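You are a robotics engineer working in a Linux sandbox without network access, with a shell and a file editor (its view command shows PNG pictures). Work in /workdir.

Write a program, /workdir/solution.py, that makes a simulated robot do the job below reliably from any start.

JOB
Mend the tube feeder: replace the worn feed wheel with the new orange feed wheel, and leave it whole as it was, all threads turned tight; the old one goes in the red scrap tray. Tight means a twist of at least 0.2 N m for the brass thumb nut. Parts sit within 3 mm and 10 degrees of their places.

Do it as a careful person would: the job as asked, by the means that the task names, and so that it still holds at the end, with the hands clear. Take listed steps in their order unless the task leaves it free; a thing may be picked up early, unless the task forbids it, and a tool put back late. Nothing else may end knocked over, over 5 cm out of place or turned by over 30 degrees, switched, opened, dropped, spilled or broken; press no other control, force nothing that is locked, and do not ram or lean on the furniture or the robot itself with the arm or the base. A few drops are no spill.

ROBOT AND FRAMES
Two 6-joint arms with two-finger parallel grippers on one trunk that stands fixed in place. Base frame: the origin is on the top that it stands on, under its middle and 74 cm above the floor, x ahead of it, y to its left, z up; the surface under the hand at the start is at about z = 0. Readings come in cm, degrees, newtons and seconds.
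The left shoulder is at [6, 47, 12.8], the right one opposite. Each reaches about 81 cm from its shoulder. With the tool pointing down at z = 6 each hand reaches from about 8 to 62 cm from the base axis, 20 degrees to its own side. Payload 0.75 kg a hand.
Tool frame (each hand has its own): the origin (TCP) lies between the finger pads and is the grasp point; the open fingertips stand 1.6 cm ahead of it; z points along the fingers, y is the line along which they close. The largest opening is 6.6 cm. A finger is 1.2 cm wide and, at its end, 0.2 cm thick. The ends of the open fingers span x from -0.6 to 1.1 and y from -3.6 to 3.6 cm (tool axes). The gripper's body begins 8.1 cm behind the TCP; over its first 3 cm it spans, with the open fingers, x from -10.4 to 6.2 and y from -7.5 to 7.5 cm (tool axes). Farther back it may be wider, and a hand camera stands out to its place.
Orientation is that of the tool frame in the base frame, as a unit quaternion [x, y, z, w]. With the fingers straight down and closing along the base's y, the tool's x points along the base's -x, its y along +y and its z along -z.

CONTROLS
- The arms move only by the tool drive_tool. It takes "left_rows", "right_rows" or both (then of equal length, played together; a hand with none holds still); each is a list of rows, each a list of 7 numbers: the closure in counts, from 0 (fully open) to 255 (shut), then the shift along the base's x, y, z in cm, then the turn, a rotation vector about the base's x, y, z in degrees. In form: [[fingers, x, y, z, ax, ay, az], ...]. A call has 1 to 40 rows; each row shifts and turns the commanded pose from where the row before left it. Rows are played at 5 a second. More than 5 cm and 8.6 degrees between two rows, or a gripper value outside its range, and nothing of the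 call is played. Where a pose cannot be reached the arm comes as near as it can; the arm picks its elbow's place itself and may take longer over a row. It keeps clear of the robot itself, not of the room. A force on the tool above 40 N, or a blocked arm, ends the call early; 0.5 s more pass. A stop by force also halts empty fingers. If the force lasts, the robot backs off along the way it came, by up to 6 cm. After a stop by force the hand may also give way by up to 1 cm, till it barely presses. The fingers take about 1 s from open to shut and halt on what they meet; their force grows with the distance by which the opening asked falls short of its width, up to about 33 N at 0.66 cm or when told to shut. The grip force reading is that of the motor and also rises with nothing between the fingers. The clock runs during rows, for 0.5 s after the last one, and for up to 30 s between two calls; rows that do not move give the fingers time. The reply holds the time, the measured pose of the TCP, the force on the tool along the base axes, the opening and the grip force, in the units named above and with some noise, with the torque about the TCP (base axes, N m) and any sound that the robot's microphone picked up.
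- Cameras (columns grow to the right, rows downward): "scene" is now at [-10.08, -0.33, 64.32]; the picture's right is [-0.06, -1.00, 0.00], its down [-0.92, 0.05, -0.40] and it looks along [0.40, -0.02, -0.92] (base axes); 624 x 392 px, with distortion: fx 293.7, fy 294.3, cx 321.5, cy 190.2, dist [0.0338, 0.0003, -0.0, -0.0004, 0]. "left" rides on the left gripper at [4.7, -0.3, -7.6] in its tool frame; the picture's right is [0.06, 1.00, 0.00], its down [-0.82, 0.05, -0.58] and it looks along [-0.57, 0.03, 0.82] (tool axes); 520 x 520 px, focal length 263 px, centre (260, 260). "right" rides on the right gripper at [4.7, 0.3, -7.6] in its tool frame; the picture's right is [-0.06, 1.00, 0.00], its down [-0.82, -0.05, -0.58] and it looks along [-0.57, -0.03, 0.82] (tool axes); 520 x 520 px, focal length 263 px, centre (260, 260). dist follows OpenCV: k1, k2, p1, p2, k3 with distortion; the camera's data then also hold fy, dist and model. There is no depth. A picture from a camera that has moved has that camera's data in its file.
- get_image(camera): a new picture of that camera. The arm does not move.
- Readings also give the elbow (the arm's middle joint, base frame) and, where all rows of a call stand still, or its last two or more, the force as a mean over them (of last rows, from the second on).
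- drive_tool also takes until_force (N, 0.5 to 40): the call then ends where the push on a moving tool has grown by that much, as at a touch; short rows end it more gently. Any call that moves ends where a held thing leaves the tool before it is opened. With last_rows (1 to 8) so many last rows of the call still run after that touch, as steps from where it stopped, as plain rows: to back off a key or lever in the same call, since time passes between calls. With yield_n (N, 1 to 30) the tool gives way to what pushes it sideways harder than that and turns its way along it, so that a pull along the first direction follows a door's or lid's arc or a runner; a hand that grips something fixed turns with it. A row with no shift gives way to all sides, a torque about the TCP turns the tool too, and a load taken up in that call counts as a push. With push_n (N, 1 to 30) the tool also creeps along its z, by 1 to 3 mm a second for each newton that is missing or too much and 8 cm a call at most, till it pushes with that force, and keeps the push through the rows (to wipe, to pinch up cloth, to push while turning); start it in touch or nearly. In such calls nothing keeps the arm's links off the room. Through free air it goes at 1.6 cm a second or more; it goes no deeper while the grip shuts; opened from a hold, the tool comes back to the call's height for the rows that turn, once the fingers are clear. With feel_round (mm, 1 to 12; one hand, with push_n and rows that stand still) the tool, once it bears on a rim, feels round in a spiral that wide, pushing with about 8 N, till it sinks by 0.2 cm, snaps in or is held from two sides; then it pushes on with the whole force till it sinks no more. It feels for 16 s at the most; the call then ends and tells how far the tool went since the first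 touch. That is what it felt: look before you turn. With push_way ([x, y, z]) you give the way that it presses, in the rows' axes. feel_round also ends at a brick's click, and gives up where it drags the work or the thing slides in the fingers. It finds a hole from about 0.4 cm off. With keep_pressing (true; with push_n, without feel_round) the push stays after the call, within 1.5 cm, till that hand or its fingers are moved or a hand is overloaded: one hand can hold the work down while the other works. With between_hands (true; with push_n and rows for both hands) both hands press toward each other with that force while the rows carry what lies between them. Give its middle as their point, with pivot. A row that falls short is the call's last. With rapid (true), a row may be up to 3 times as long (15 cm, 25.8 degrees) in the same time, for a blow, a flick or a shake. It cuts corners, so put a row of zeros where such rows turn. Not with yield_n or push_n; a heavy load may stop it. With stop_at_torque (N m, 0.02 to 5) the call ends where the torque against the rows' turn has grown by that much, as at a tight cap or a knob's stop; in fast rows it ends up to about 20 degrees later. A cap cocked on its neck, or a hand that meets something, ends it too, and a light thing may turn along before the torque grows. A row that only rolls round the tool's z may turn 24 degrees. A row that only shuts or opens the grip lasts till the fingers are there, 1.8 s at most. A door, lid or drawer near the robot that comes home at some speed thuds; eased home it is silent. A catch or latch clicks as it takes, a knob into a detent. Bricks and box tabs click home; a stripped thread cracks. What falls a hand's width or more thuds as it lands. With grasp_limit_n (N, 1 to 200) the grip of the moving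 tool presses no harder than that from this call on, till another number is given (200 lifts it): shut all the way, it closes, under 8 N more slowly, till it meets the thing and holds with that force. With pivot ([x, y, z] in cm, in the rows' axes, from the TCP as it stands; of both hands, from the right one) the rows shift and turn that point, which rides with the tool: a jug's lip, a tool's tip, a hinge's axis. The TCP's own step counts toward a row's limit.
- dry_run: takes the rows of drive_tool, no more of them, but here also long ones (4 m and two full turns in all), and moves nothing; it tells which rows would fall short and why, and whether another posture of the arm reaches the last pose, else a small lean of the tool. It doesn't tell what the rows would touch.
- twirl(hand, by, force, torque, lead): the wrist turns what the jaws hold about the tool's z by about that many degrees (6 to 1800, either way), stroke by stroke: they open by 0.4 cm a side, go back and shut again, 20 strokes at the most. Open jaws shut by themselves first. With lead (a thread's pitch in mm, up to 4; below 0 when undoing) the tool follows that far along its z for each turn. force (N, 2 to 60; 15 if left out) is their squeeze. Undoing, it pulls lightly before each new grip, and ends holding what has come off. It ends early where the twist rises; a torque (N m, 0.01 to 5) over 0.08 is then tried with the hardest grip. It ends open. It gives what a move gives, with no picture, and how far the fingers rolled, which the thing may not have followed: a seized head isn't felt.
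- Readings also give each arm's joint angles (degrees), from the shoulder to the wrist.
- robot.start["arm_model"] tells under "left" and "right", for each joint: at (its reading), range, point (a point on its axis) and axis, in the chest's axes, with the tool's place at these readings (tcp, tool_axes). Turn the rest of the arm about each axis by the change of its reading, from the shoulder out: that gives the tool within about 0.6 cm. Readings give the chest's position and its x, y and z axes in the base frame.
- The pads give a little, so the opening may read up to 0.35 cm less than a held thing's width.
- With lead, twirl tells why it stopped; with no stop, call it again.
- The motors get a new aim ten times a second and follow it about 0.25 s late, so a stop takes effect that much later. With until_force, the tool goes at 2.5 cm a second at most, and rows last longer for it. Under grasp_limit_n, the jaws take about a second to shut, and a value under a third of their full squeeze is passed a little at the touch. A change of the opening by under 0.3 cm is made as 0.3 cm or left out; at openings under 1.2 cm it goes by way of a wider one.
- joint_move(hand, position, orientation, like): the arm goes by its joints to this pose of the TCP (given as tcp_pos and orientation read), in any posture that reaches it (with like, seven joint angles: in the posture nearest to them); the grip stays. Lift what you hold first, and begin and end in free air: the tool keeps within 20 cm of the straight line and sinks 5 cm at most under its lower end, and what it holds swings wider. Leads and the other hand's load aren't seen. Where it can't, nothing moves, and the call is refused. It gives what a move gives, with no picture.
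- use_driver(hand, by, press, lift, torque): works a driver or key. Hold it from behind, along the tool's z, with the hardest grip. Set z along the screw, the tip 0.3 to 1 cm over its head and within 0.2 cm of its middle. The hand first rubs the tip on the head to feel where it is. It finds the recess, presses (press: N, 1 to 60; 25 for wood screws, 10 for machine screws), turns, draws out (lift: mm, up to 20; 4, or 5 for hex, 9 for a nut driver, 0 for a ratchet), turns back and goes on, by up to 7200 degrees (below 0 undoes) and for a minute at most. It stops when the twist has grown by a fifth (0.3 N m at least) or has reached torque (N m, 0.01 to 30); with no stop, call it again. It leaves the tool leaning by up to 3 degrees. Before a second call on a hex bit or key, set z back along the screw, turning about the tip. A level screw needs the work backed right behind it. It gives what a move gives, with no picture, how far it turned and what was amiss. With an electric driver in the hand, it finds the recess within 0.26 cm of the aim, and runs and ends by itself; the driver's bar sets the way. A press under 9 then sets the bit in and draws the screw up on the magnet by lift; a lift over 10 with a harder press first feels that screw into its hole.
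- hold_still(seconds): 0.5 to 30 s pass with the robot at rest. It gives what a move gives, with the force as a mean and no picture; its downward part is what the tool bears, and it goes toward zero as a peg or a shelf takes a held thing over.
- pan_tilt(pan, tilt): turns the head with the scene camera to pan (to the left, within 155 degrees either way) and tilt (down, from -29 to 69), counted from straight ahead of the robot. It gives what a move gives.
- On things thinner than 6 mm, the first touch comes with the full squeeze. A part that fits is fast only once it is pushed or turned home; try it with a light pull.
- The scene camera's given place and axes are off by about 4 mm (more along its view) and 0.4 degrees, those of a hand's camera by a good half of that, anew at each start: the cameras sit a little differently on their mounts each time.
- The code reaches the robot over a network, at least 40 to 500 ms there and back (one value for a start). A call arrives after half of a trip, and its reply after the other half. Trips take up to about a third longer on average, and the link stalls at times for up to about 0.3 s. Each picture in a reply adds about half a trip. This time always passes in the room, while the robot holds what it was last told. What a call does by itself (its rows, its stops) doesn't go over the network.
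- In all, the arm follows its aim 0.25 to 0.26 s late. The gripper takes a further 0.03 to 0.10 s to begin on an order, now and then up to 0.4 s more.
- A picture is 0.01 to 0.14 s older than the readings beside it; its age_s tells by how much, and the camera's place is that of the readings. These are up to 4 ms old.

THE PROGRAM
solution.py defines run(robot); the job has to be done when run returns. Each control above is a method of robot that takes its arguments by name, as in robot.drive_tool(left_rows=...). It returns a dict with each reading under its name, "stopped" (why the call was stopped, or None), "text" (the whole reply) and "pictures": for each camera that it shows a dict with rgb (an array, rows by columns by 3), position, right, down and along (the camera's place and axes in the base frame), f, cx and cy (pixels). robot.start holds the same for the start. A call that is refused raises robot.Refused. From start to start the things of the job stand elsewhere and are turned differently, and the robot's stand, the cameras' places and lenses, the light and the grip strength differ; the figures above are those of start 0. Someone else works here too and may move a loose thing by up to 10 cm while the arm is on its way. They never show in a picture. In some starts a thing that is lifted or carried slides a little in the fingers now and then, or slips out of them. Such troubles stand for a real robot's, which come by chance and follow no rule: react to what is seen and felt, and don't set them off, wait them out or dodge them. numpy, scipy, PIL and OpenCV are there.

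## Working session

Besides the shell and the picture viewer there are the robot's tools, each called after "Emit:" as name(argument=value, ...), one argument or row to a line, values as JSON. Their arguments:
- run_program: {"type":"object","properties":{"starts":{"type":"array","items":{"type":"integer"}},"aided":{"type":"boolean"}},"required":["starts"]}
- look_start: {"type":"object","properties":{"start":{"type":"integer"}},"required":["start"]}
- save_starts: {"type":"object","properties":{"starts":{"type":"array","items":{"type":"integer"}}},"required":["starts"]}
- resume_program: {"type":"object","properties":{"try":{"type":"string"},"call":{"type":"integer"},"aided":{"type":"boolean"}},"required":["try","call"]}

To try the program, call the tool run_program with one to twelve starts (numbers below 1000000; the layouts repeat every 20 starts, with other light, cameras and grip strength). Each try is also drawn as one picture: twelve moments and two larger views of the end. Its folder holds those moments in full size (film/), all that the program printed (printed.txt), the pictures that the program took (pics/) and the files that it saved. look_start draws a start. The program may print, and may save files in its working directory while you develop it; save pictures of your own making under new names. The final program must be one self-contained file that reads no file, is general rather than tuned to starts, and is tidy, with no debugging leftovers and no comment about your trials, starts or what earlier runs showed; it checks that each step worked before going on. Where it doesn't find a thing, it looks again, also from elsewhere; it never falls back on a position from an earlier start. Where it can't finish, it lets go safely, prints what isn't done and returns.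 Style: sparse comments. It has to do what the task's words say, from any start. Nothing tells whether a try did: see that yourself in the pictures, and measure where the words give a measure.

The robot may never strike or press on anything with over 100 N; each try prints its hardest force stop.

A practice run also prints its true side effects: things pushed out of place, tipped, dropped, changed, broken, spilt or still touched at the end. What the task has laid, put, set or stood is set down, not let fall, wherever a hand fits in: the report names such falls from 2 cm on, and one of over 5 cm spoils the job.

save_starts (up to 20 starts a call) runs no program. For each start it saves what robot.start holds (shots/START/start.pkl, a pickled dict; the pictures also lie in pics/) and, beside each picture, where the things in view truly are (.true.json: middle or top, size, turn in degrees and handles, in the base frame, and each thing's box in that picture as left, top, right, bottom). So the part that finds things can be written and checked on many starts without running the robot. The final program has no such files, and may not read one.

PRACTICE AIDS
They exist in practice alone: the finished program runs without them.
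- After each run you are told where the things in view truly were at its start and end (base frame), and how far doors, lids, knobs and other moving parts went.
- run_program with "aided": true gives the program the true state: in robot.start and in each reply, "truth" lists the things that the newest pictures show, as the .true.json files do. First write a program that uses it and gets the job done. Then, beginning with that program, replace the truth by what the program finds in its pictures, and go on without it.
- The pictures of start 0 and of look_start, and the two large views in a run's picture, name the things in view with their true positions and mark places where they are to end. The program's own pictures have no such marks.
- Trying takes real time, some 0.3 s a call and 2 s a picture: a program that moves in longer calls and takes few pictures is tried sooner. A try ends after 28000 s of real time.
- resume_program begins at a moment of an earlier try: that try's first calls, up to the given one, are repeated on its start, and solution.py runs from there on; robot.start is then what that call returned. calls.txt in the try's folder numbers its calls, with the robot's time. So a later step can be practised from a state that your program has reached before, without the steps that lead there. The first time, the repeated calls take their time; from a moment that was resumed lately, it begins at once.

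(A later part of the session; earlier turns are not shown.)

Emit:
run_program(
  starts=[13,2,5,1,8,15],
  aided=true,
)

```text
start 13: the program ran to its end; ended at 2005 s after 935 calls; force stops 0; side effects: none; picture: runs/025_start13/film.png
truly, at the start (base frame, cm): orange feed wheel middle [32.9, 6.0, 1.0], turned 1.0 degrees; orange feed wheel middle [18.0, 2.7, 6.6], turned -90.0 degrees; bearing bridge middle [18.0, 5.0, 9.8], turned -90.0 degrees; brass thumb nut middle [18.0, 13.0, 11.3], turned -90.0 degrees; brass thumb nut middle [18.0, -3.0, 11.3], turned -90.0 degrees; worn feed wheel middle [18.0, 7.3, 6.6], turned -90.0 degrees; scrap top [20.0, -22.0, 0.4], turned -90.0 degrees; leaflet middle [47.2, 9.6, 13.3], turned -92.0 degrees; red scrap tray middle [20.0, -22.0, 1.5], turned -90.0 degrees
truly, at the end (base frame, cm): orange feed wheel middle [32.9, 6.0, 1.0], turned 1.0 degrees; orange feed wheel middle [18.0, 2.7, 6.6], turned -90.0 degrees; bearing bridge middle [18.0, 5.0, 9.8], turned -90.0 degrees; brass thumb nut middle [6.6, 16.1, 1.0], turned -70.0 degrees; brass thumb nut middle [24.7, -3.0, 1.0], turned 95.0 degrees; worn feed wheel middle [18.0, 7.3, 6.6], turned -90.0 degrees; scrap top [20.0, -22.0, 0.4], turned -90.0 degrees; red scrap tray middle [20.0, -22.0, 1.5], turned -90.0 degrees; leaflet middle [47.2, 9.6, 13.3], turned -92.0 degrees
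Trying the left thumb nut again: the left thumb nut isn't where it was seen.
Trying the left thumb nut again: the left thumb nut isn't where it was seen.
Trying the left thumb nut again: the left thumb nut isn't where it was seen.
Trying the left thumb nut again: the left thumb nut isn't where it was seen.
Trying the left thumb nut again: the left thumb nut isn't where it was seen.
Trying the left thumb nut again: the left thumb nut isn't where it was seen.
Trying the left thumb nut again: the left thumb nut isn't where it was seen.
Trying the left thumb nut again: the left thumb nut isn't where it was seen.
Trying the left thumb nut again: the left thumb nut isn't where it was seen.
Trying the left thumb nut again: the left thumb nut isn't where it was seen.
Trying the left thumb nut again: the left thumb nut isn't where it was seen.
Trying the left thumb nut again: the left thumb nut isn't where it was seen.
Trying the left thumb nut again: the left thumb nut isn't where it was seen.
Trying the right thumb nut again: the right thumb nut isn't where it was seen.
+ - + + +

start 2: the program ran to its end; ended at 1475 s after 734 calls; force stops 0; side effects: none; picture: runs/025_start2/film.png
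truly, at the start (base frame, cm): orange feed wheel middle [10.1, 21.9, 1.0], turned 2.0 degrees; orange feed wheel middle [13.0, -2.3, 6.6], turned -90.0 degrees; bearing bridge middle [13.0, 0.0, 9.8], turned -90.0 degrees; brass thumb nut middle [13.0, 8.0, 11.3], turned -90.0 degrees; brass thumb nut middle [13.0, -8.0, 11.3], turned -90.0 degrees; worn feed wheel middle [13.0, 2.3, 6.6], turned -90.0 degrees; scrap top [15.0, -27.0, 0.4], turned -90.0 degrees; leaflet middle [46.8, -11.6, 13.3], turned -103.0 degrees; red scrap tray middle [15.0, -27.0, 1.5], turned -90.0 degrees
truly, at the end (base frame, cm): orange feed wheel middle [10.1, 21.9, 1.0], turned 2.0 degrees; orange feed wheel middle [13.0, -2.3, 6.6], turned -90.0 degrees; bearing bridge middle [13.0, 0.0, 9.8], turned -90.0 degrees; brass thumb nut middle [19.8, -0.2, 1.0], turned -123.0 degrees; brass thumb nut middle [18.4, -8.0, 1.0], turned -100.0 degrees; worn feed wheel middle [13.0, 2.3, 6.6], turned -90.0 degrees; scrap top [15.0, -27.0, 0.4], turned -90.0 degrees; red scrap tray middle [15.0, -27.0, 1.5], turned -90.0 degrees; leaflet middle [46.8, -11.6, 13.3], turned -103.0 degrees
Trying the left thumb nut again: the left thumb nut isn't where it was seen.
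Trying the left thumb nut again: the left thumb nut isn't where it was seen.
Trying the left thumb nut again: the left thumb nut isn't where it was seen.
Trying the left thumb nut again: the left thumb nut isn't where it was seen.
Trying the left thumb nut again: the left thumb nut isn't where it was seen.
Trying the left thumb nut again: the left thumb nut isn't where it was seen.
Trying the left thumb nut again: the left thumb nut isn't where it was seen.
Trying the left thumb nut again: the left thumb nut isn't where it was seen.
Trying the left thumb nut again: the left thumb nut isn't where it was seen.
Trying the left thumb nut again: the left thumb nut isn't where it was seen.
Trying the left thumb nut again: the left thumb nut isn't where it was seen.
Trying the left thumb nut again: the left thumb nut isn't where it was seen.
Trying the left thumb nut again: the left thumb nut isn't where it was seen.
Trying the right thumb nut again: the right thumb nut isn't where it was seen.
Trying the right thumb nut again: the right thumb nut isn't where it was seen.
Trying the right thumb nut again: the right thumb nut isn't where it was seen.
Trying the right thumb nut again: the right thumb nut doesn't come free.
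Trying the right thumb nut again: no hand gets at the right thumb nut.
Trying the right thumb nut again: the right thumb nut isn't where it was seen.
Trying the right thumb nut again: the right thumb nut isn't where it was seen.
Trying the right thumb nut again: the right thumb nut isn't where it was seen.
Trying the right thumb nut again: the right thumb nut isn't where it was seen.
Trying the right thumb nut again: the right thumb nut isn't where it was seen.
Trying the right thumb nut again: the right thumb nut isn't where it was seen.
Trying the right thumb nut again: the right thumb nut isn't where it was seen.
Trying the right thumb nut again: the right thumb nut isn't where it was seen.
- -

start 5: the program ran to its end; ended at 236 s after 139 calls; force stops 0; side effects: none; picture: runs/025_start5/film.png
truly, at the start (base frame, cm): orange feed wheel middle [16.9, 3.9, 1.0], turned 175.0 degrees; orange feed wheel middle [28.0, -7.3, 6.6], turned -90.0 degrees; bearing bridge middle [28.0, -5.0, 9.8], turned -90.0 degrees; brass thumb nut middle [28.0, 3.0, 11.3], turned -90.0 degrees; brass thumb nut middle [28.0, -13.0, 11.3], turned -90.0 degrees; worn feed wheel middle [28.0, -2.7, 6.6], turned -90.0 degrees; scrap top [30.0, -32.0, 0.4], turned -90.0 degrees; red scrap tray middle [30.0, -32.0, 1.5], turned -90.0 degrees; leaflet middle [54.8, -18.7, 13.3], turned -91.0 degrees
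truly, at the end (base frame, cm): orange feed wheel middle [16.9, 3.9, 1.0], turned 175.0 degrees; black spacer middle [28.0, -2.7, 8.4], turned -90.0 degrees; orange feed wheel middle [28.0, -7.3, 6.6], turned -90.0 degrees; bearing bridge middle [28.0, -5.0, 9.8], turned -90.0 degrees; brass thumb nut middle [25.9, 16.2, 1.0], turned 5.0 degrees; brass thumb nut middle [28.0, -13.0, 11.3], turned -90.0 degrees; worn feed wheel middle [28.0, -2.7, 6.6], turned -90.0 degrees; scrap top [30.0, -32.0, 0.4], turned -90.0 degrees; red scrap tray middle [30.0, -32.0, 1.5], turned -90.0 degrees; leaflet middle [54.8, -18.7, 13.3], turned -91.0 degrees

start 1: the program ran to its end; ended at 1423 s after 841 calls; force stops 0; side effects: none; picture: runs/025_start1/film.png
truly, at the start (base frame, cm): orange feed wheel middle [16.0, 2.3, 1.0], turned -108.0 degrees; orange feed wheel middle [33.0, -12.3, 6.6], turned -90.0 degrees; bearing bridge middle [33.0, -10.0, 9.8], turned -90.0 degrees; brass thumb nut middle [33.0, -2.0, 11.3], turned -90.0 degrees; brass thumb nut middle [33.0, -18.0, 11.3], turned -90.0 degrees; worn feed wheel middle [33.0, -7.7, 6.6], turned -90.0 degrees; scrap top [35.0, -37.0, 0.4], turned -90.0 degrees; red scrap tray middle [35.0, -37.0, 1.5], turned -90.0 degrees; leaflet middle [53.5, -9.1, 13.3], turned -88.0 degrees
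truly, at the end (base frame, cm): orange feed wheel middle [16.0, 2.3, 1.0], turned -108.0 degrees; orange feed wheel middle [33.0, -12.3, 6.6], turned -90.0 degrees; bearing bridge middle [33.0, -10.0, 9.8], turned -90.0 degrees; brass thumb nut middle [41.8, -8.8, 1.2], turned 163.0 degrees; brass thumb nut middle [33.0, -18.0, 11.3], turned -90.0 degrees; worn feed wheel middle [33.0, -7.7, 6.6], turned -90.0 degrees; scrap top [35.0, -37.0, 0.4], turned -90.0 degrees; red scrap tray middle [35.0, -37.0, 1.5], turned -90.0 degrees; leaflet middle [53.5, -9.1, 13.3], turned -88.0 degrees
Trying the left thumb nut again: the left thumb nut doesn't come free.
Trying the left thumb nut again: there is no room on the table for the left thumb nut.
Trying the left thumb nut again: no hand gets at the left thumb nut.
Trying the left thumb nut again: no hand gets at the left thumb nut.
Trying the left thumb nut again: no hand gets at the left thumb nut.
Trying the left thumb nut again: no hand gets at the left thumb nut.
Trying the left thumb nut again: no hand gets at the left thumb nut.
Trying the left thumb nut again: no hand gets at the left thumb nut.
+ + + + -

start 8: the program ran to its end; ended at 1266 s after 681 calls; force stops 0; side effects: none; picture: runs/025_start8/film.png
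truly, at the start (base frame, cm): orange feed wheel middle [14.3, 23.4, 1.0], turned -117.0 degrees; orange feed wheel middle [18.0, 2.7, 6.6], turned -90.0 degrees; bearing bridge middle [18.0, 5.0, 9.8], turned -90.0 degrees; brass thumb nut middle [18.0, 13.0, 11.3], turned -90.0 degrees; brass thumb nut middle [18.0, -3.0, 11.3], turned -90.0 degrees; worn feed wheel middle [18.0, 7.3, 6.6], turned -90.0 degrees; scrap top [20.0, -22.0, 0.4], turned -90.0 degrees; leaflet middle [49.0, -6.1, 13.3], turned -95.0 degrees; red scrap tray middle [20.0, -22.0, 1.5], turned -90.0 degrees
truly, at the end (base frame, cm): orange feed wheel middle [14.3, 23.4, 1.0], turned -117.0 degrees; orange feed wheel middle [18.0, 2.7, 6.6], turned -90.0 degrees; bearing bridge middle [18.0, 5.0, 9.8], turned -90.0 degrees; brass thumb nut middle [24.8, -3.9, 1.0], turned -175.0 degrees; brass thumb nut middle [18.0, -3.0, 11.3], turned -90.0 degrees; worn feed wheel middle [18.0, 7.3, 6.6], turned -90.0 degrees; scrap top [20.0, -22.0, 0.4], turned -90.0 degrees; red scrap tray middle [20.0, -22.0, 1.5], turned -90.0 degrees; leaflet middle [49.0, -6.1, 13.3], turned -95.0 degrees
Trying the left thumb nut again: there is no room on the table for the left thumb nut.
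Trying the left thumb nut again: the left thumb nut isn't as it was seen.
Trying the left thumb nut again: it slipped out of the fingers.
Trying the left thumb nut again: it slipped out of the fingers.
Trying the left thumb nut again: the left thumb nut isn't where it was seen.
Trying the left thumb nut again: the left thumb nut isn't where it was seen.
Trying the left thumb nut again: the left thumb nut isn't where it was seen.
Trying the left thumb nut again: the left thumb nut isn't where it was seen.
Trying the left thumb nut again: the left thumb nut isn't where it was seen.
Trying the left thumb nut again: the left thumb nut isn't where it was seen.
Trying the left thumb nut again: the left thumb nut isn't where it was seen.
Trying the left thumb nut again: the left thumb nut isn't where it was seen.
Trying the left thumb nut again: the left thumb nut isn't where it was seen.
Trying the left thumb nut again: the left thumb nut isn't where it was seen.
Trying the left thumb nut again: the left thumb nut isn't where it was seen.
Trying the left thumb nut again: the left thumb nut isn't where it was seen.
Trying the left thumb nut again: the left thumb nut isn't where it was seen.
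+ + + + -

start 15: the program ran to its end; ended at 1604 s after 856 calls; force stops 0; side effects: none; picture: runs/025_start15/film.png
truly, at the start (base frame, cm): orange feed wheel middle [35.6, 7.9, 1.0], turned -176.0 degrees; orange feed wheel middle [23.0, 2.7, 6.6], turned -90.0 degrees; bearing bridge middle [23.0, 5.0, 9.8], turned -90.0 degrees; brass thumb nut middle [23.0, 13.0, 11.3], turned -90.0 degrees; brass thumb nut middle [23.0, -3.0, 11.3], turned -90.0 degrees; worn feed wheel middle [23.0, 7.3, 6.6], turned -90.0 degrees; scrap top [25.0, -22.0, 0.4], turned -90.0 degrees; red scrap tray middle [25.0, -22.0, 1.5], turned -90.0 degrees; leaflet middle [52.3, 4.2, 13.3], turned -82.0 degrees
truly, at the end (base frame, cm): orange feed wheel middle [35.6, 7.9, 1.0], turned -176.0 degrees; orange feed wheel middle [23.0, 2.7, 6.6], turned -90.0 degrees; bearing bridge middle [23.0, 5.0, 9.8], turned -90.0 degrees; brass thumb nut middle [29.3, -3.2, 1.0], turned -118.0 degrees; brass thumb nut middle [29.2, -3.5, 3.0], turned 57.0 degrees; worn feed wheel middle [23.0, 7.3, 6.6], turned -90.0 degrees; scrap top [25.0, -22.0, 0.4], turned -90.0 degrees; red scrap tray middle [25.0, -22.0, 1.5], turned -90.0 degrees
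Trying the left thumb nut again: the left arm was stopped: out of reach.
Trying the left thumb nut again: the left thumb nut isn't where it was seen.
Trying the left thumb nut again: the left thumb nut isn't where it was seen.
Trying the left thumb nut again: the left thumb nut isn't where it was seen.
Trying the left thumb nut again: the left thumb nut isn't where it was seen.
Trying the left thumb nut again: the left thumb nut isn't where it was seen.
Trying the left thumb nut again: the left thumb nut isn't where it was seen.
Trying the left thumb nut again: the left thumb nut isn't where it was seen.
Trying the left thumb nut again: the left thumb nut isn't where it was seen.
Trying the left thumb nut again: the left thumb nut isn't where it was seen.
Trying the left thumb nut again: the left thumb nut isn't where it was seen.
Trying the left thumb nut again: the left thumb nut isn't where it was seen.
Trying the left thumb nut again: the left thumb nut isn't where it was seen.
Trying the left thumb nut again: the left thumb nut isn't where it was seen.
Trying the right thumb nut again: the right thumb nut isn't where it was seen.
Trying the right thumb nut again: the right thumb nut isn't where it was seen.
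Trying the right thumb nut again: the right thumb nut isn't where it was seen.
Trying the right thumb nut again: the right thumb nut isn't where it was seen.
Trying the right thumb nut again: the right thumb nut isn't where it was seen.
Trying the right thumb nut again: the right thumb nut isn't where it was seen.
Trying the right thumb nut again: the right thumb nut isn't where it was seen.
Trying the right thumb nut again: the right thumb nut isn't where it was seen.
Trying the right thumb nut again: the right thumb nut isn't where it was seen.
Trying the right thumb nut again: the right thumb nut isn't where it was seen.
Trying the right thumb nut again: the right thumb nut isn't where it was seen.
Trying the right thumb nut again: the right thumb nut isn't where it was seen.
Trying the right thumb nut again: the right thumb nut isn't where it was seen.
+ - -
```

```bash
cd /workdir && grep -n "DROP\|SAMPLE\|SETUP" runs/025_start*/log.txt | cut -c1-260; echo; awk '/DROP/{n++} n==2' runs/025_start13/log.txt | grep -v "on pin\|travel\|stock" | cut -c1-230 | head -50
```

```text
runs/025_start1/log.txt:127:[133 p20] DROP [ 6.4 -8.4  5. ]
runs/025_start1/log.txt:222:[188 p31] SAMPLE [ 6.4 -8.4  5. ] ok 89 s 
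runs/025_start1/log.txt:224:[192 p31] DROP [ 5.9 -0.4  4.6]
runs/025_start1/log.txt:437:[331 p61] SAMPLE [ 5.9 -0.4  4.6] ok 240 s 
runs/025_start1/log.txt:439:[335 p61] DROP [ 6.6 -8.8  3.6]
runs/025_start1/log.txt:647:[444 p86] SAMPLE [ 6.6 -8.8  3.6] ok 182 s 
runs/025_start1/log.txt:649:[448 p86] DROP [ 6.5 -1.2  5.5]
runs/025_start1/log.txt:888:[604 p121] SAMPLE [ 6.5 -1.2  5.5] ok 264 s 
runs/025_start1/log.txt:890:[608 p121] DROP [ 6.5 -0.2  2.9]
runs/025_start1/log.txt:1426:[841 p172] SAMPLE [ 6.5 -0.2  2.9] FAIL 390 s O[16.0,2.3,1.0]/-108/0 O[33.0,-12.3,6.6]/-90/0 B[33.0,-10.0,9.8]/-90/0 N[41.8,-8.8,1.2]/163/53 N[33.0,-18.0,11.3]/-90/0 W[33.0,-7.7,6.6]/-90/0 T[35.0,-37.0,1.5]/-90/0
runs/025_start13/log.txt:124:[117 p20] DROP [ 6.6 -0.2  4.6]
runs/025_start13/log.txt:385:[306 p62] SAMPLE [ 6.6 -0.2  4.6] ok 377 s 
runs/025_start13/log.txt:387:[310 p62] DROP [ 6.  -0.1  4.4]
runs/025_start13/log.txt:1046:[534 p114] SAMPLE [ 6.  -0.1  4.4] FAIL 573 s O[32.9,6.0,1.0]/1/0 S[18.0,7.3,8.4]/-90/0 O[18.0,2.7,6.6]/-90/0 S[18.0,2.7,8.4]/-90/0 B[18.0,5.0,9.8]/-90/0 N[24.0,5.1,1.0]/-172/0 N[18.0,-3.0,11.3]/-90/0 W[18.0,7.3,6.6]/-90/0 T[20.0,
runs/025_start13/log.txt:1160:[637 p127] DROP [ 6.7 -8.6  4.7]
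runs/025_start13/log.txt:1373:[772 p150] SAMPLE [ 6.7 -8.6  4.7] ok 273 s 
runs/025_start13/log.txt:1375:[776 p150] DROP [ 7.3 -0.4  4.6]
runs/025_start13/log.txt:1532:[876 p173] SAMPLE [ 7.3 -0.4  4.6] ok 207 s 
runs/025_start13/log.txt:1534:[880 p173] DROP [ 7.2 -8.5  4. ]
runs/025_start13/log.txt:1605:[918 p182] SAMPLE [ 7.2 -8.5  4. ] ok 69 s 
runs/025_start15/log.txt:125:[119 p20] DROP [ 6.4 -0.7  4.5]
runs/025_start15/log.txt:340:[253 p54] SAMPLE [ 6.4 -0.7  4.5] ok 223 s 
runs/025_start15/log.txt:342:[257 p54] DROP [ 5.7 -7.9  4.2]
runs/025_start15/log.txt:930:[468 p106] SAMPLE [ 5.7 -7.9  4.2] FAIL 430 s O[35.6,7.9,1.0]/-176/0 O[23.0,2.7,6.6]/-90/0 S[23.0,2.7,8.4]/-90/0 B[23.0,5.0,9.8]/-90/0 N[29.3,-3.2,1.0]/-118/0 N[23.0,-3.0,11.3]/-90/0 W[23.0,7.3,6.6]/-90/0 T[25.0,-22.0,1.5]/-90/0
runs/025_start15/log.txt:1035:[566 p119] DROP [ 6.1 -8.6  4.6]
runs/025_start15/log.txt:1837:[856 p186] SAMPLE [ 6.1 -8.6  4.6] FAIL 585 s O[35.6,7.9,1.0]/-176/0 O[23.0,2.7,6.6]/-90/0 B[23.0,5.0,9.8]/-90/0 N[29.3,-3.2,1.0]/-118/0 N[29.2,-3.5,3.0]/57/0 W[23.0,7.3,6.6]/-90/0 T[25.0,-22.0,1.5]/-90/0
runs/025_start2/log.txt:122:[120 p20] DROP [ 6.7 -0.3  4.3]
runs/025_start2/log.txt:493:[272 p48] SAMPLE [ 6.7 -0.3  4.3] FAIL 286 s O[10.1,21.9,1.0]/2/0 S[13.0,2.3,8.4]/-90/0 O[13.0,-2.3,6.6]/-90/0 S[13.0,-2.3,8.4]/-90/0 B[13.0,0.0,9.8]/-90/0 N[19.8,-0.2,1.0]/-123/0 N[13.0,-8.0,11.3]/-90/0 W[13.0,2.3,6.6]/-90/0 T[15.0
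runs/025_start2/log.txt:593:[358 p61] DROP [ 6.  -8.3  5.9]
runs/025_start2/log.txt:1493:[734 p132] SAMPLE [ 6.  -8.3  5.9] FAIL 817 s O[10.1,21.9,1.0]/2/0 O[13.0,-2.3,6.6]/-90/0 S[13.0,-2.3,8.4]/-90/0 B[13.0,0.0,9.8]/-90/0 N[19.8,-0.2,1.0]/-123/0 N[18.4,-8.0,1.0]/-100/0 W[13.0,2.3,6.6]/-90/0 T[15.0,-27.0,1.5]/-90/0
runs/025_start5/log.txt:126:[122 p20] SETUP no test pose
runs/025_start5/log.txt:127:[122 p20] SETUP no test pose
runs/025_start5/log.txt:128:[122 p20] SETUP no test pose
runs/025_start5/log.txt:129:[122 p20] SETUP no test pose
runs/025_start5/log.txt:130:[122 p20] SETUP no test pose
runs/025_start8/log.txt:119:[113 p20] DROP [6.3 0.1 4.6]
runs/025_start8/log.txt:234:[180 p36] SAMPLE [6.3 0.1 4.6] ok 116 s 
runs/025_start8/log.txt:236:[184 p36] DROP [ 6.6 -8.8  3.9]
runs/025_start8/log.txt:418:[285 p60] SAMPLE [ 6.6 -8.8  3.9] ok 191 s 
runs/025_start8/log.txt:420:[289 p60] DROP [ 6.3 -8.6  4.8]
runs/025_start8/log.txt:507:[342 p70] SAMPLE [ 6.3 -8.6  4.8] ok 89 s 
runs/025_start8/log.txt:509:[347 p70] DROP [ 6.  -8.6  4.9]
runs/025_start8/log.txt:818:[537 p115] SAMPLE [ 6.  -8.6  4.9] ok 352 s 
runs/025_start8/log.txt:820:[541 p115] DROP [ 6.7 -8.8  4.7]
runs/025_start8/log.txt:1191:[681 p143] SAMPLE [ 6.7 -8.8  4.7] FAIL 265 s O[14.3,23.4,1.0]/-117/0 O[18.0,2.7,6.6]/-90/0 S[18.0,2.7,8.4]/-90/0 B[18.0,5.0,9.8]/-90/0 N[24.8,-3.9,1.0]/-175/0 N[18.0,-3.0,11.3]/-90/0 W[18.0,7.3,6.6]/-90/0 T[20.0,-22.0,1.5]/-90/0

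[310 p62] DROP [ 6.  -0.1  4.4]
[311 p62] ==== bring left thumb nut lost -> feeder robot 632s real 810s
[314 p63]   find orange 0.8 0.89 143 [32.29  6.    0.95] -29.7
[314 p63]   find orange 0.8 0.89 143 [32.29  6.01  0.94] -29.8
[314 p63]   find red 0.73 0.8 100 [ 19.15 -21.8    1.65] -0.8
[314 p63]   find red 0.3 0.12 14 [ 12.18 -21.53   1.53] 178.4
[314 p63]   find red 0.29 0.04 5 [ 17.28 -14.9    1.51] 22.9
[314 p63]   find red 0.53 0.43 53 [ 20.12 -22.93   1.56] 89.7
[314 p63]   find red 0.31 0.11 13 [ 12.25 -20.71   1.48] -88.8
[314 p63]   find red 0.27 0.03 4 [ 17.09 -14.97   1.51] 112.0
[314 p63]   find red 0.73 0.82 103 [ 19.12 -21.74   1.72] -0.9
[315 p64]   fallen brass 0.0 0.39/0.66/13/90 0.31/0.95/26/52 0.31/0.98/24/53 0.17/0.68/11/95 0.31/0.97/25/49 0.28/0.99/15/52 [23.46  5.26  1.36]
[315 p64]   fallen brass 5.0 0.42/0.73/13/90 0.36/0.57/16/53 0.31/0.97/24/52 0.22/0.88/10/94 0.24/0.59/16/54 0.30/0.98/21/50 [20.68  4.79  6.37]
[315 p64]   fallen brass 10.3 0.35/0.44/51/52 0.31/0.40/46/53 0.30/0.39/47/53 0.37/0.46/52/50 0.39/0.46/54/51 0.21/0.34/24/55 [17.72  4.36 11.57]
[315 p64] sightings []
[315 p64] search left thumb nut [23.9  5.2  1. ] O[32.9,6.0,1.0]/1/0 O[18.0,2.7,6.6]/-90/0 B[18.0,5.0,9.8]/-90/0 N[24.0,5.1,1.0]/-172/0 N[18.0,-3.0,11.3]/-90/0 W[18.0,7.3,6.6]/-90/0 T[20.0,-22.0,1.5]/-90/0
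[320 p65] look left True 0.77 327 [-0.05 -0.19  0.02  0.3  -0.76 -0.03] at [9.85 2.24 9.81] -150 O[32.9,6.0,1.0]/1/0 S[18.0,7.3,8.4]/-90/0 O[18.0,2.7,6.6]/-90/0 S[18.0,2.7,8.4]/-90/0 B[18.0,5.0,9.8]/-90/0 N[24.0,5.1,1.0]/-172/0 N[
[320 p65]   fallen brass 0.0 0.75/0.88/47/52 0.72/0.86/45/52 0.68/0.82/43/53 0.75/0.88/46/52 0.68/0.82/42/52 0.68/0.82/42/52 [22.78  4.54  1.38]
[320 p65] sightings [(np.float64(0.58), 0.0)]
[320 p65]   fallen brass 0.0 0.85/0.82/90/0 0.62/0.64/70/53 0.57/0.60/65/53 0.88/0.84/92/1 0.66/0.67/73/57 0.66/0.67/73/57 [23.38  5.02  0.98]
[320 p65] note left thumb nut table 0.0 [23.38  5.02  0.98] 135 0
[322 p65] rake left 11.7 yaw 67 lean 45 back 1.8 [3.18 3.18 0.  ] from [5.97 0.08 0.98]
[327 p66] look left True 0.79 168 [-0.01  0.04 -0.09  0.21 -0.37 -0.02] at [5.36 0.11 6.67] 68 O[32.9,6.0,1.0]/1/0 S[18.0,7.3,8.4]/-90/0 O[18.0,2.7,6.6]/-90/0 S[18.0,2.7,8.4]/-90/0 B[18.0,5.0,9.8]/-90/0 N[24.0,5.1,1.0]/-172/0 N[18
[327 p66]   find brass 0.0 0.0 0 [23.38  5.02  1.  ] 134.6
[327 p66]   fallen brass 0.0 0.00/0.00/0/0 0.00/0.00/0/0 [23.38  5.02  1.  ]
[327 p66]   fallen brass 0.0 0.00/0.00/0/0 0.00/0.00/0/0 [23.38  5.02  1.  ]
[327 p66]   find brass 0.0 0.0 0 [23.38  5.02  1.  ] 134.6
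[327 p66]   fallen brass 0.0 0.00/0.00/0/0 0.00/0.00/0/0 [23.38  5.02  1.  ]
[327 p66]   fallen brass 0.0 0.00/0.00/0/0 0.00/0.00/0/0 [23.38  5.02  1.  ]
[327 p66] TROUBLE the left thumb nut isn't where it was seen O[32.9,6.0,1.0]/1/0 S[18.0,7.3,8.4]/-90/0 O[18.0,2.7,6.6]/-90/0 S[18.0,2.7,8.4]/-90/0 B[18.0,5.0,9.8]/-90/0 N[24.0,5.1,1.0]/-172/0 N[18.0,-3.0,11.3]/-90/0 W[18.0,7.3,6.6
[327 p66] ==== bring left thumb nut unseen -> feeder robot 676s real 857s
[331 p67]   find brass 0.0 1.0 17 [23.42  5.14  0.97] 0.0
[331 p67]   find brass 0.0 1.0 17 [23.39  5.13  1.  ] 134.6
[331 p67]   find orange 0.84 0.9 144 [32.29  6.    0.94] 29.9
[331 p67]   find orange 0.8 0.9 144 [32.29  6.01  0.94] -30.4
[331 p67]   find red 0.73 0.8 100 [ 19.15 -21.79   1.65] -0.7
[331 p67]   find red 0.3 0.12 14 [ 12.18 -21.53   1.53] 178.5
[331 p67]   find red 0.29 0.04 5 [ 17.3  -14.89   1.51] 22.5
[331 p67]   find red 0.53 0.43 54 [ 20.12 -22.92   1.56] 89.7
[331 p67]   find red 0.31 0.11 13 [ 12.25 -20.7    1.48] -88.7
[331 p67]   find red 0.27 0.03 4 [ 17.09 -14.97   1.51] 112.0
[331 p67]   find red 0.72 0.83 103 [ 19.11 -21.73   1.72] -0.9
[331 p67]   find brass 0.0 1.0 17 [23.42  5.14  0.97] 0.0
[331 p67]   find brass 0.0 1.0 17 [23.39  5.13  1.  ] 134.6
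[331 p67]   find brass 0.0 1.0 17 [23.42  5.14  0.97] 0.0
[331 p67]   find brass 0.0 1.0 17 [23.39  5.13  1.  ] 134.6
[332 p68]   fallen brass 0.0 0.40/0.69/13/90 0.31/0.95/26/52 0.31/0.98/24/53 0.17/0.68/11/95 0.32/0.97/26/48 0.28/0.99/16/52 [23.46  5.27  1.37]
[332 p68]   fallen brass 5.0 0.42/0.73/13/90 0.35/0.57/16/53 0.31/0.97/23/52 0.22/0.87/10/94 0.24/0.58/16/54 0.30/0.99/21/50 [20.68  4.8   6.37]
[332 p68]   fallen brass 10.3 0.36/0.44/51/52 0.31/0.40/46/53 0.29/0.39/46/53 0.37/0.46/52/50 0.39/0.46/53/51 0.20/0.34/24/55 [17.73  4.36 11.57]
[332 p68] sightings []
```

```bash
cd /workdir && cat dev/show.py | head -30; python3 dev/show.py 025_start13 "[65,66]" 2; cat src/25_find.py
```

```text
import sys,glob,cv2,numpy as np
run=sys.argv[1]; sel=sys.argv[2]; cols=int(sys.argv[3]) if len(sys.argv)>3 else 3
crop=eval(sys.argv[4]) if len(sys.argv)>4 else (0,520,0,520,1)
fs=[f for f in sorted(glob.glob(f'/workdir/runs/{run}/pics/*.png'),key=lambda f:int(f.split('/')[-1].split('_')[0])) if not f.split('/')[-1].startswith('000')]
print(len(fs)); idx=eval(sel); ims=[]
for i in idx:
    im=cv2.imread(fs[i])
    if 'scene' in fs[i]: im=cv2.resize(im[:,116:508],(520,520))
    else: im=im[::-1,::-1]
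    im=im[crop[0]:crop[1],crop[2]:crop[3]]; im=cv2.resize((255*(im/255.)**.8).astype(np.uint8),None,fx=crop[4],fy=crop[4],interpolation=cv2.INTER_CUBIC if crop[4]>1 else cv2.INTER_AREA)
    cv2.putText(im,f'{i}:'+fs[i].split('/')[-1][:-4],(4,16),0,.5,(0,255,255)); ims.append(im)
while len(ims)%cols: ims.append(0*ims[0])
cv2.imwrite('/workdir/view/a.png',np.vstack([np.hstack(ims[i:i+cols]) for i in range(0,len(ims),cols)]))
186


# ---------------------------------------------------------------- finding things on the table

BENCH, WHOLE_BENCH = ((-4, 52), (-48, 48)), ((-10, 62), (-80, 80))


def grid(xs, ys, step, z=0.0):
    x, y = np.meshgrid(np.arange(*xs, step), np.arange(*ys, step))
    return np.c_[x.ravel(), y.ravel(), np.full(x.size, z)]


def places_for(shape, floor=0.0, area=BENCH):
    return grid(*area, 0.6 if shape.half[1] else 0.3, floor)


def around(places, T, radius):
    return places if T is None else places[norm(places[:, :2] - T[:2, 3], axis=1) < radius]


class View:
    """A picture with the camera's best known pose, and its colours against the table's."""

    def __init__(self, pic, cam):
        self.pic, self.cam = pic, cam
        logs = np.log(pic.soft + 8)
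        tones = np.dstack([logs[..., 0] - logs[..., 1], logs[..., 1] - logs[..., 2], logs[..., 1]])
        samples, seen = self.sample(tones, grid(*BENCH, 1.0))
        samples = samples[seen & (abs(samples[:, 1]) < 0.3)]
        teal = samples[samples[:, 0] < np.percentile(samples[:, 0], 20) + 0.08] if len(samples) else tones[0]
        self.tones = np.moveaxis(tones - np.median(teal, 0), 2, 0)
        self.maps, self.free = {}, pic.free

    def sample(self, image, P):
        Q = apply(inv(self.cam), P)
        uv = self.pic.pixels(Q)
        u, v = (np.clip(np.rint(uv[..., i]), 0, image.shape[1 - i] - 1).astype(int) for i in (0, 1))
        return image[v, u], (self.pic.free[v, u] > 0) & (Q[..., 2] > 2)

    def mean(self, colour, P, unseen=0.0, least=0.35):
        """How well each row of points suits a colour; rows that hardly show get unseen."""
        if colour not in self.maps:
            self.maps[colour] = COLOURS[colour](*self.tones)
        values, seen = self.sample(self.maps[colour], P)
        return np.where(seen.mean(-1) > least, (values * seen).sum(-1) / np.maximum(seen.sum(-1), 1), unseen)

    def hide(self, hulls):
        """Leave out what these hulls cover, in place of what was left out before."""
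        self.pic.free = self.free.copy()
        for hull in hulls:
            mask_out(self.pic, inv(self.cam), hull, 1)

    def stands_out(self, shape, ring, anywhere):
        bare = self.mean("table", ring, 0.5)
        return np.maximum(bare, 0.7 * (1 - self.mean(shape.colour, ring, 0.4))) if anywhere else bare

    def scan(self, shape, places, anywhere=False):
        """The likeliest upright poses of a thing on these places, by colour; anywhere: not just on the bare table."""
        places = places + shape.half[2] * Z
        inner = shape.face if shape.half[1] == 0 else shape.face[::4] * (0.5, 0.1, 1)
        places = places[self.mean(shape.colour, places[:, None] + inner) > 0.3]
        yaws = np.arange(0, 180, 5.0) if shape.half[1] else [0.0]
        scores = np.zeros((len(places), len(yaws)))
        for k, yaw in enumerate(yaws):
            face, ring = (places[:, None] + points @ turn(yaw * Z).T for points in (shape.face, shape.ring))
            scores[:, k] = self.mean(shape.colour, face) * self.stands_out(shape, ring, anywhere)
        found = []
        while len(found) < 3 + anywhere and scores.size and scores.max() > 0.2:
            i, k = np.unravel_index(scores.argmax(), scores.shape)
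            near = norm(places - places[i], axis=1) < shape.width * 0.7
            peak = near & (scores[:, k] > scores[i, k] - 0.04)
            found.append(pose(places[peak].mean(0), turn(yaws[k] * Z)))
            scores[near] = 0
        return found

    def fit(self, edges, T, slack, centre=pose()):
        fit = fit_edges(self.pic, inv(self.cam) @ T, edges, slack=slack, centre=centre)
        return fit._replace(pose=self.cam @ fit.pose)

    def locate(self, shape, T, slack, reach=0.15):
        """Fit a thing that is within about reach (cm) of a pose; slack is in base axes."""
        px = self.pic.f[0] / norm(T[:3, 3] - self.cam[:3, 3])
        spreads = [s for s in (14, 10, 7, 4, 2.5, 1.5) if s < reach * px] + [1, 0.7]
        fit = shape.fit(self.pic, inv(self.cam) @ T, spreads, slack, pose(R=T[:3, :3].T))
        return fit._replace(pose=self.cam @ fit.pose)

    def find(self, shape, places, last=None):
        """The fit of a thing that stands upright on the table, on one of these places or where it was; or None."""
        best, found = 0.0, None
        starts = self.scan(shape, places)
        if shape is TRAY:
            starts += [spun(T, 90) for T in starts]
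        if shape is BRIDGE:
            starts += [T @ pose(y * Y) for T in starts[:1] for y in (-1.2, -0.6, 0.6, 1.2)]
        for T in starts + ([] if last is None else [level(last, shape.half[2])]):
            fit = self.locate(shape, T, (0.7, 0.7, 0.25, 1, 1, 10), 0.9 if shape is TRAY else 0.42)
            face, ring = apply(fit.pose, shape.face), apply(fit.pose, shape.ring)
            score = self.mean(shape.colour, face) * self.mean("table", ring, 0.5)
            say("  find", shape.colour, round(score, 2), round(fit.share, 2), int(fit.count), fit.pose[:3, 3], round(yaw_of(fit.pose), 1))
            if fit.share > 0.7 and fit.count > 45:
                score = max(score, 0.31)
            if score > 0.3 and fit.share > 0.42 and score * fit.share > best:
                best = score * fit.share
                found = fit._replace(pose=shape.plain(level(fit.pose), T if last is None else last))
        return found

    def merit(self, shape, fit):
        colour = max(self.mean(shape.colour, apply(fit.pose, shape.face - depth * Z)) for depth in (0, 0.7))
        return fit.share * (min(fit.count, 120) / 80) ** 0.3 * ramp(colour, -0.5, 0.6)

    def shown(self, shape, fit):
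        """The share of a thing's edges that nothing hides."""
        T = inv(self.cam) @ fit.pose
        E = shape.edges(inv(T)[:3, 3])
        return len(project_edges(self.pic, T, E)[0]) / len(E)

    def find_fallen(self, shape, places, floor, last=None):
        """The best fit of a thing that lies in any posture on one of these places, or as it did; or None."""
        eye, starts = self.cam[:3, 3], []
        for T in self.scan(shape, places, anywhere=True):
            ray = T[:3, 3] + shape.half[2] * Z - eye
            for R in shape.postures():
                S = shape.stood(T @ pose(R=R), floor)
                starts.append(pose(eye + ray * (S[2, 3] + 0.4 - eye[2]) / ray[2] - 0.4 * Z, S[:3, :3]))
        if last is not None:
            starts.append(shape.stood(last, floor))
        fits = [self.locate(shape, T, (0.7, 0.7, 0.25, 1, 1, 15), 0.42) for T in starts]
        fits = sorted(fits, key=lambda fit: -self.merit(shape, fit))[:3]
        if not fits:
            return None
        leaning = [self.locate(shape, fit.pose, (0.7, 0.7, 0.5, 15, 15, 15), 0.42) for fit in fits]
        say("  fallen", shape.colour, floor, ' '.join('%.2f/%.2f/%d/%d' % (self.merit(shape, f), f.share, f.count, tilt_of(f.pose)) for f in fits + leaning), fits[0].pose[:3, 3])
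        leaning = max(leaning, key=lambda fit: self.merit(shape, fit))
        best = leaning if self.merit(shape, leaning) > self.merit(shape, fits[0]) + 0.08 else fits[0]
        stayed = last is not None and apart(best.pose, last) < 0.6
        return best if self.merit(shape, best) > (0.33 if stayed else 0.47) else None

    def leaflet(self):
        up = SHEET[3] - SHEET[0]
        inside = np.array([(0, y, 0) + s * up for y in (-20, -10, 0, 10, 20) for s in (0.03, 0.3, 0.6)])
        outside = np.array([(-1.5, y, 0) for y in np.linspace(-20, 20, 9)] + 2 * [(1, -22.5, 2), (1, 22.5, 2)])
        places, found = grid((10, 75), (-45, 45), 1.0), []
        for yaw in range(-45, 46, 3):
            a, b = (places[:, None] + points @ turn(yaw * Z).T for points in (inside, outside))
            scores = self.mean("pale", a) * self.mean("table", b)
            found.append((scores.max(), pose(places[scores.argmax()], turn(yaw * Z))))
        found = [T for score, T in sorted(found, key=lambda x: -x[0])[:12] if score > 0.4]
        if not found:
            return None
        return level(best_of(self.fit(leaflet_edges, T, (1.5, 1.5, 0.2, 0.5, 0.5, 3)) for T in found).pose, 0)
```

View /workdir/view/a.png

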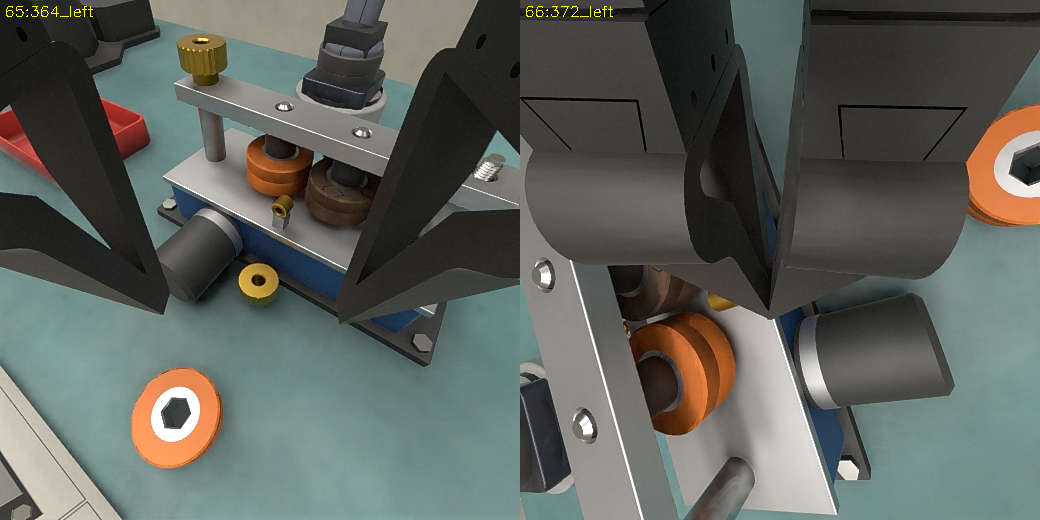

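```bash
cd /workdir && for s in 2 8 15 1; do echo "== $s"; grep  "DROP\|SAMPLE\|\] rake\|\] grasp\|TROUBLE\|\] note\|lay spot" runs/025_start$s/log.txt | sed 's/ O\[.*//' | cut -c1-150 | awk '{k=$3" "$4" "$5" "$6; c[k]++; if (c[k]<=40) print}' > /tmp/l$s.txt; done; sed -n 1,22p /tmp/l2.txt; echo ...; awk '/DROP/{n++} n==2' /tmp/l2.txt | head -50
```

```text
== 2
== 8
== 15
== 1
[25 p8] grasp left thumb nut left 1.9 yaw 0 lean 0 tool lean 0
[81 p12] lay spot left thumb nut 1.6 [20. 18.  1.] tilt 0 yaw -60 lean 1
[96 p15] note left thumb nut table 0.0 [20.01 18.1   1.09] -60 0
[100 p16] grasp left thumb nut left 1.9 yaw -60 lean 0 tool lean 0
[104 p17] note left thumb nut table 0.0 [19.99 18.1   1.11] -60 0
[109 p18] note left thumb nut table 0.0 [20.01 18.11  1.08] -60 0
[111 p19] note left thumb nut table 0.0 [20.03 18.13  1.09] -60 0
[120 p20] DROP [ 6.7 -0.3  4.3]
[130 p23] note left thumb nut table 0.0 [20.25 -0.65  1.01] -180 0
[133 p23] rake left 7.3 yaw 18 lean 30 back 1.8 [3.18 3.18 0.  ] from [ 6.78 -0.25  1.01]
[137 p24] TROUBLE the left thumb nut isn't where it was seen
[144 p25] rake left 6.4 yaw 18 lean 30 back 1.8 [3.18 3.18 0.  ] from [ 6.73 -0.16  1.  ]
[148 p26] TROUBLE the left thumb nut isn't where it was seen
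[155 p27] rake left 6.4 yaw 18 lean 30 back 1.8 [3.18 3.18 0.  ] from [ 6.73 -0.16  1.  ]
[159 p28] TROUBLE the left thumb nut isn't where it was seen
[166 p29] rake left 6.4 yaw 18 lean 30 back 1.8 [3.18 3.18 0.  ] from [ 6.73 -0.16  1.  ]
[170 p30] TROUBLE the left thumb nut isn't where it was seen
[177 p31] rake left 6.4 yaw 18 lean 30 back 1.8 [3.18 3.18 0.  ] from [ 6.72 -0.16  1.  ]
[181 p32] TROUBLE the left thumb nut isn't where it was seen
[188 p33] rake left 6.4 yaw 18 lean 30 back 1.8 [3.18 3.18 0.  ] from [ 6.72 -0.16  1.  ]
[192 p34] TROUBLE the left thumb nut isn't where it was seen
[199 p35] rake left 6.4 yaw 18 lean 30 back 1.8 [3.18 3.18 0.  ] from [ 6.73 -0.16  1.  ]
...
[358 p61] DROP [ 6.  -8.3  5.9]
[368 p64] note right thumb nut table 0.0 [19.42 -8.62  1.03] 0 0
[370 p64] rake right 19.2 yaw -18 lean 30 back 1.0 [ 3.18 -3.18  0.  ] from [ 5.92 -8.21  1.03]
[374 p65] TROUBLE the right thumb nut isn't where it was seen
[380 p66] rake right 20.3 yaw 6 lean 45 back 1.0 [ 3.18 -3.18  0.  ] from [ 5.8  -8.24  1.  ]
[384 p67] note right thumb nut table 0.0 [19.36 -8.64  0.99] 0 0
[393 p68] TROUBLE the right thumb nut isn't where it was seen
[399 p69] rake right 21.7 yaw 84 lean 45 back 1.0 [ 3.18 -3.18  0.  ] from [ 5.64 -8.24  1.  ]
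[403 p70] note right thumb nut table 0.0 [19.21 -8.53  0.98] 0 0
[413 p71] TROUBLE the right thumb nut isn't where it was seen
[423 p74] note right thumb nut table 0.0 [18.96 -8.58  0.94] 0 0
[432 p74] rake right 26.8 yaw -16 lean 15 back 0.0 [ 3.18 -3.18  0.  ] from [ 5.46 -8.17  0.94]
[438 p75] note right thumb nut table 0.0 [18.91 -8.49  1.05] 0 0
[449 p76] note right thumb nut table 0.0 [18.9  -8.45  1.05] 0 0
[449 p76] raked [-0.02  0.04  0.  ] [ 3.18 -3.18  0.  ] 0 0
[449 p76] TROUBLE the right thumb nut doesn't come free
[466 p80] note right thumb nut astray 5.0 [15.09  7.66  6.55] 107 44
[466 p80] TROUBLE no hand gets at the right thumb nut
[501 p87] note right thumb nut astray 0.0 [19.13 -8.19  0.99] -123 15
[503 p87] rake right 25.9 yaw 157 lean 45 back 1.0 [ 3.18 -3.18  0.  ] from [ 5.63 -7.79  0.99]
[507 p88] TROUBLE the right thumb nut isn't where it was seen
[538 p94] note right thumb nut astray 0.0 [19.13 -8.18  0.95] -125 15
[540 p94] rake right 26.2 yaw 157 lean 45 back 1.0 [ 3.18 -3.18  0.  ] from [ 5.63 -7.77  0.95]
[544 p95] TROUBLE the right thumb nut isn't where it was seen
[561 p99] note right thumb nut table 0.0 [18.9  -8.41  1.04] -125 0
[563 p99] rake right 24.6 yaw -67 lean 45 back 1.0 [ 3.18 -3.18  0.  ] from [ 5.4  -8.    1.04]
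[567 p100] TROUBLE the right thumb nut isn't where it was seen
[598 p106] note right thumb nut astray 0.0 [19.14 -8.2   0.96] -124 15
[600 p106] rake right 25.9 yaw 157 lean 45 back 1.0 [ 3.18 -3.18  0.  ] from [ 5.64 -7.79  0.96]
[604 p107] TROUBLE the right thumb nut isn't where it was seen
[635 p113] note right thumb nut astray 0.0 [19.13 -8.19  0.96] -125 15
[637 p113] rake right 26.1 yaw 157 lean 45 back 1.0 [ 3.18 -3.18  0.  ] from [ 5.64 -7.78  0.96]
[641 p114] TROUBLE the right thumb nut isn't where it was seen
[672 p120] note right thumb nut astray 0.0 [19.18 -8.07  0.62] -122 16
[674 p120] rake right 26.5 yaw 162 lean 30 back 0.0 [ 3.18 -3.18  0.  ] from [ 5.69 -7.66  0.62]
[678 p121] note right thumb nut astray 0.0 [18.87 -8.25  1.32] -42 47
[680 p121] rake right 10.6 yaw -45 lean 45 back 0.7 [ 3.18 -3.18  0.  ] from [ 5.38 -7.84  1.32]
[685 p122] TROUBLE the right thumb nut isn't where it was seen
[702 p126] note right thumb nut table 0.0 [18.92 -8.42  1.05] -42 0
[704 p126] rake right 24.6 yaw -67 lean 45 back 1.0 [ 3.18 -3.18  0.  ] from [ 5.42 -8.01  1.05]
[708 p127] TROUBLE the right thumb nut isn't where it was seen
[725 p131] note right thumb nut table 0.0 [18.92 -8.41  1.03] -42 0
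[727 p131] rake right 24.7 yaw -67 lean 45 back 1.0 [ 3.18 -3.18  0.  ] from [ 5.42 -8.    1.03]
[731 p132] TROUBLE the right thumb nut isn't where it was seen
[734 p132] SAMPLE [ 6.  -8.3  5.9] FAIL 817 s
```

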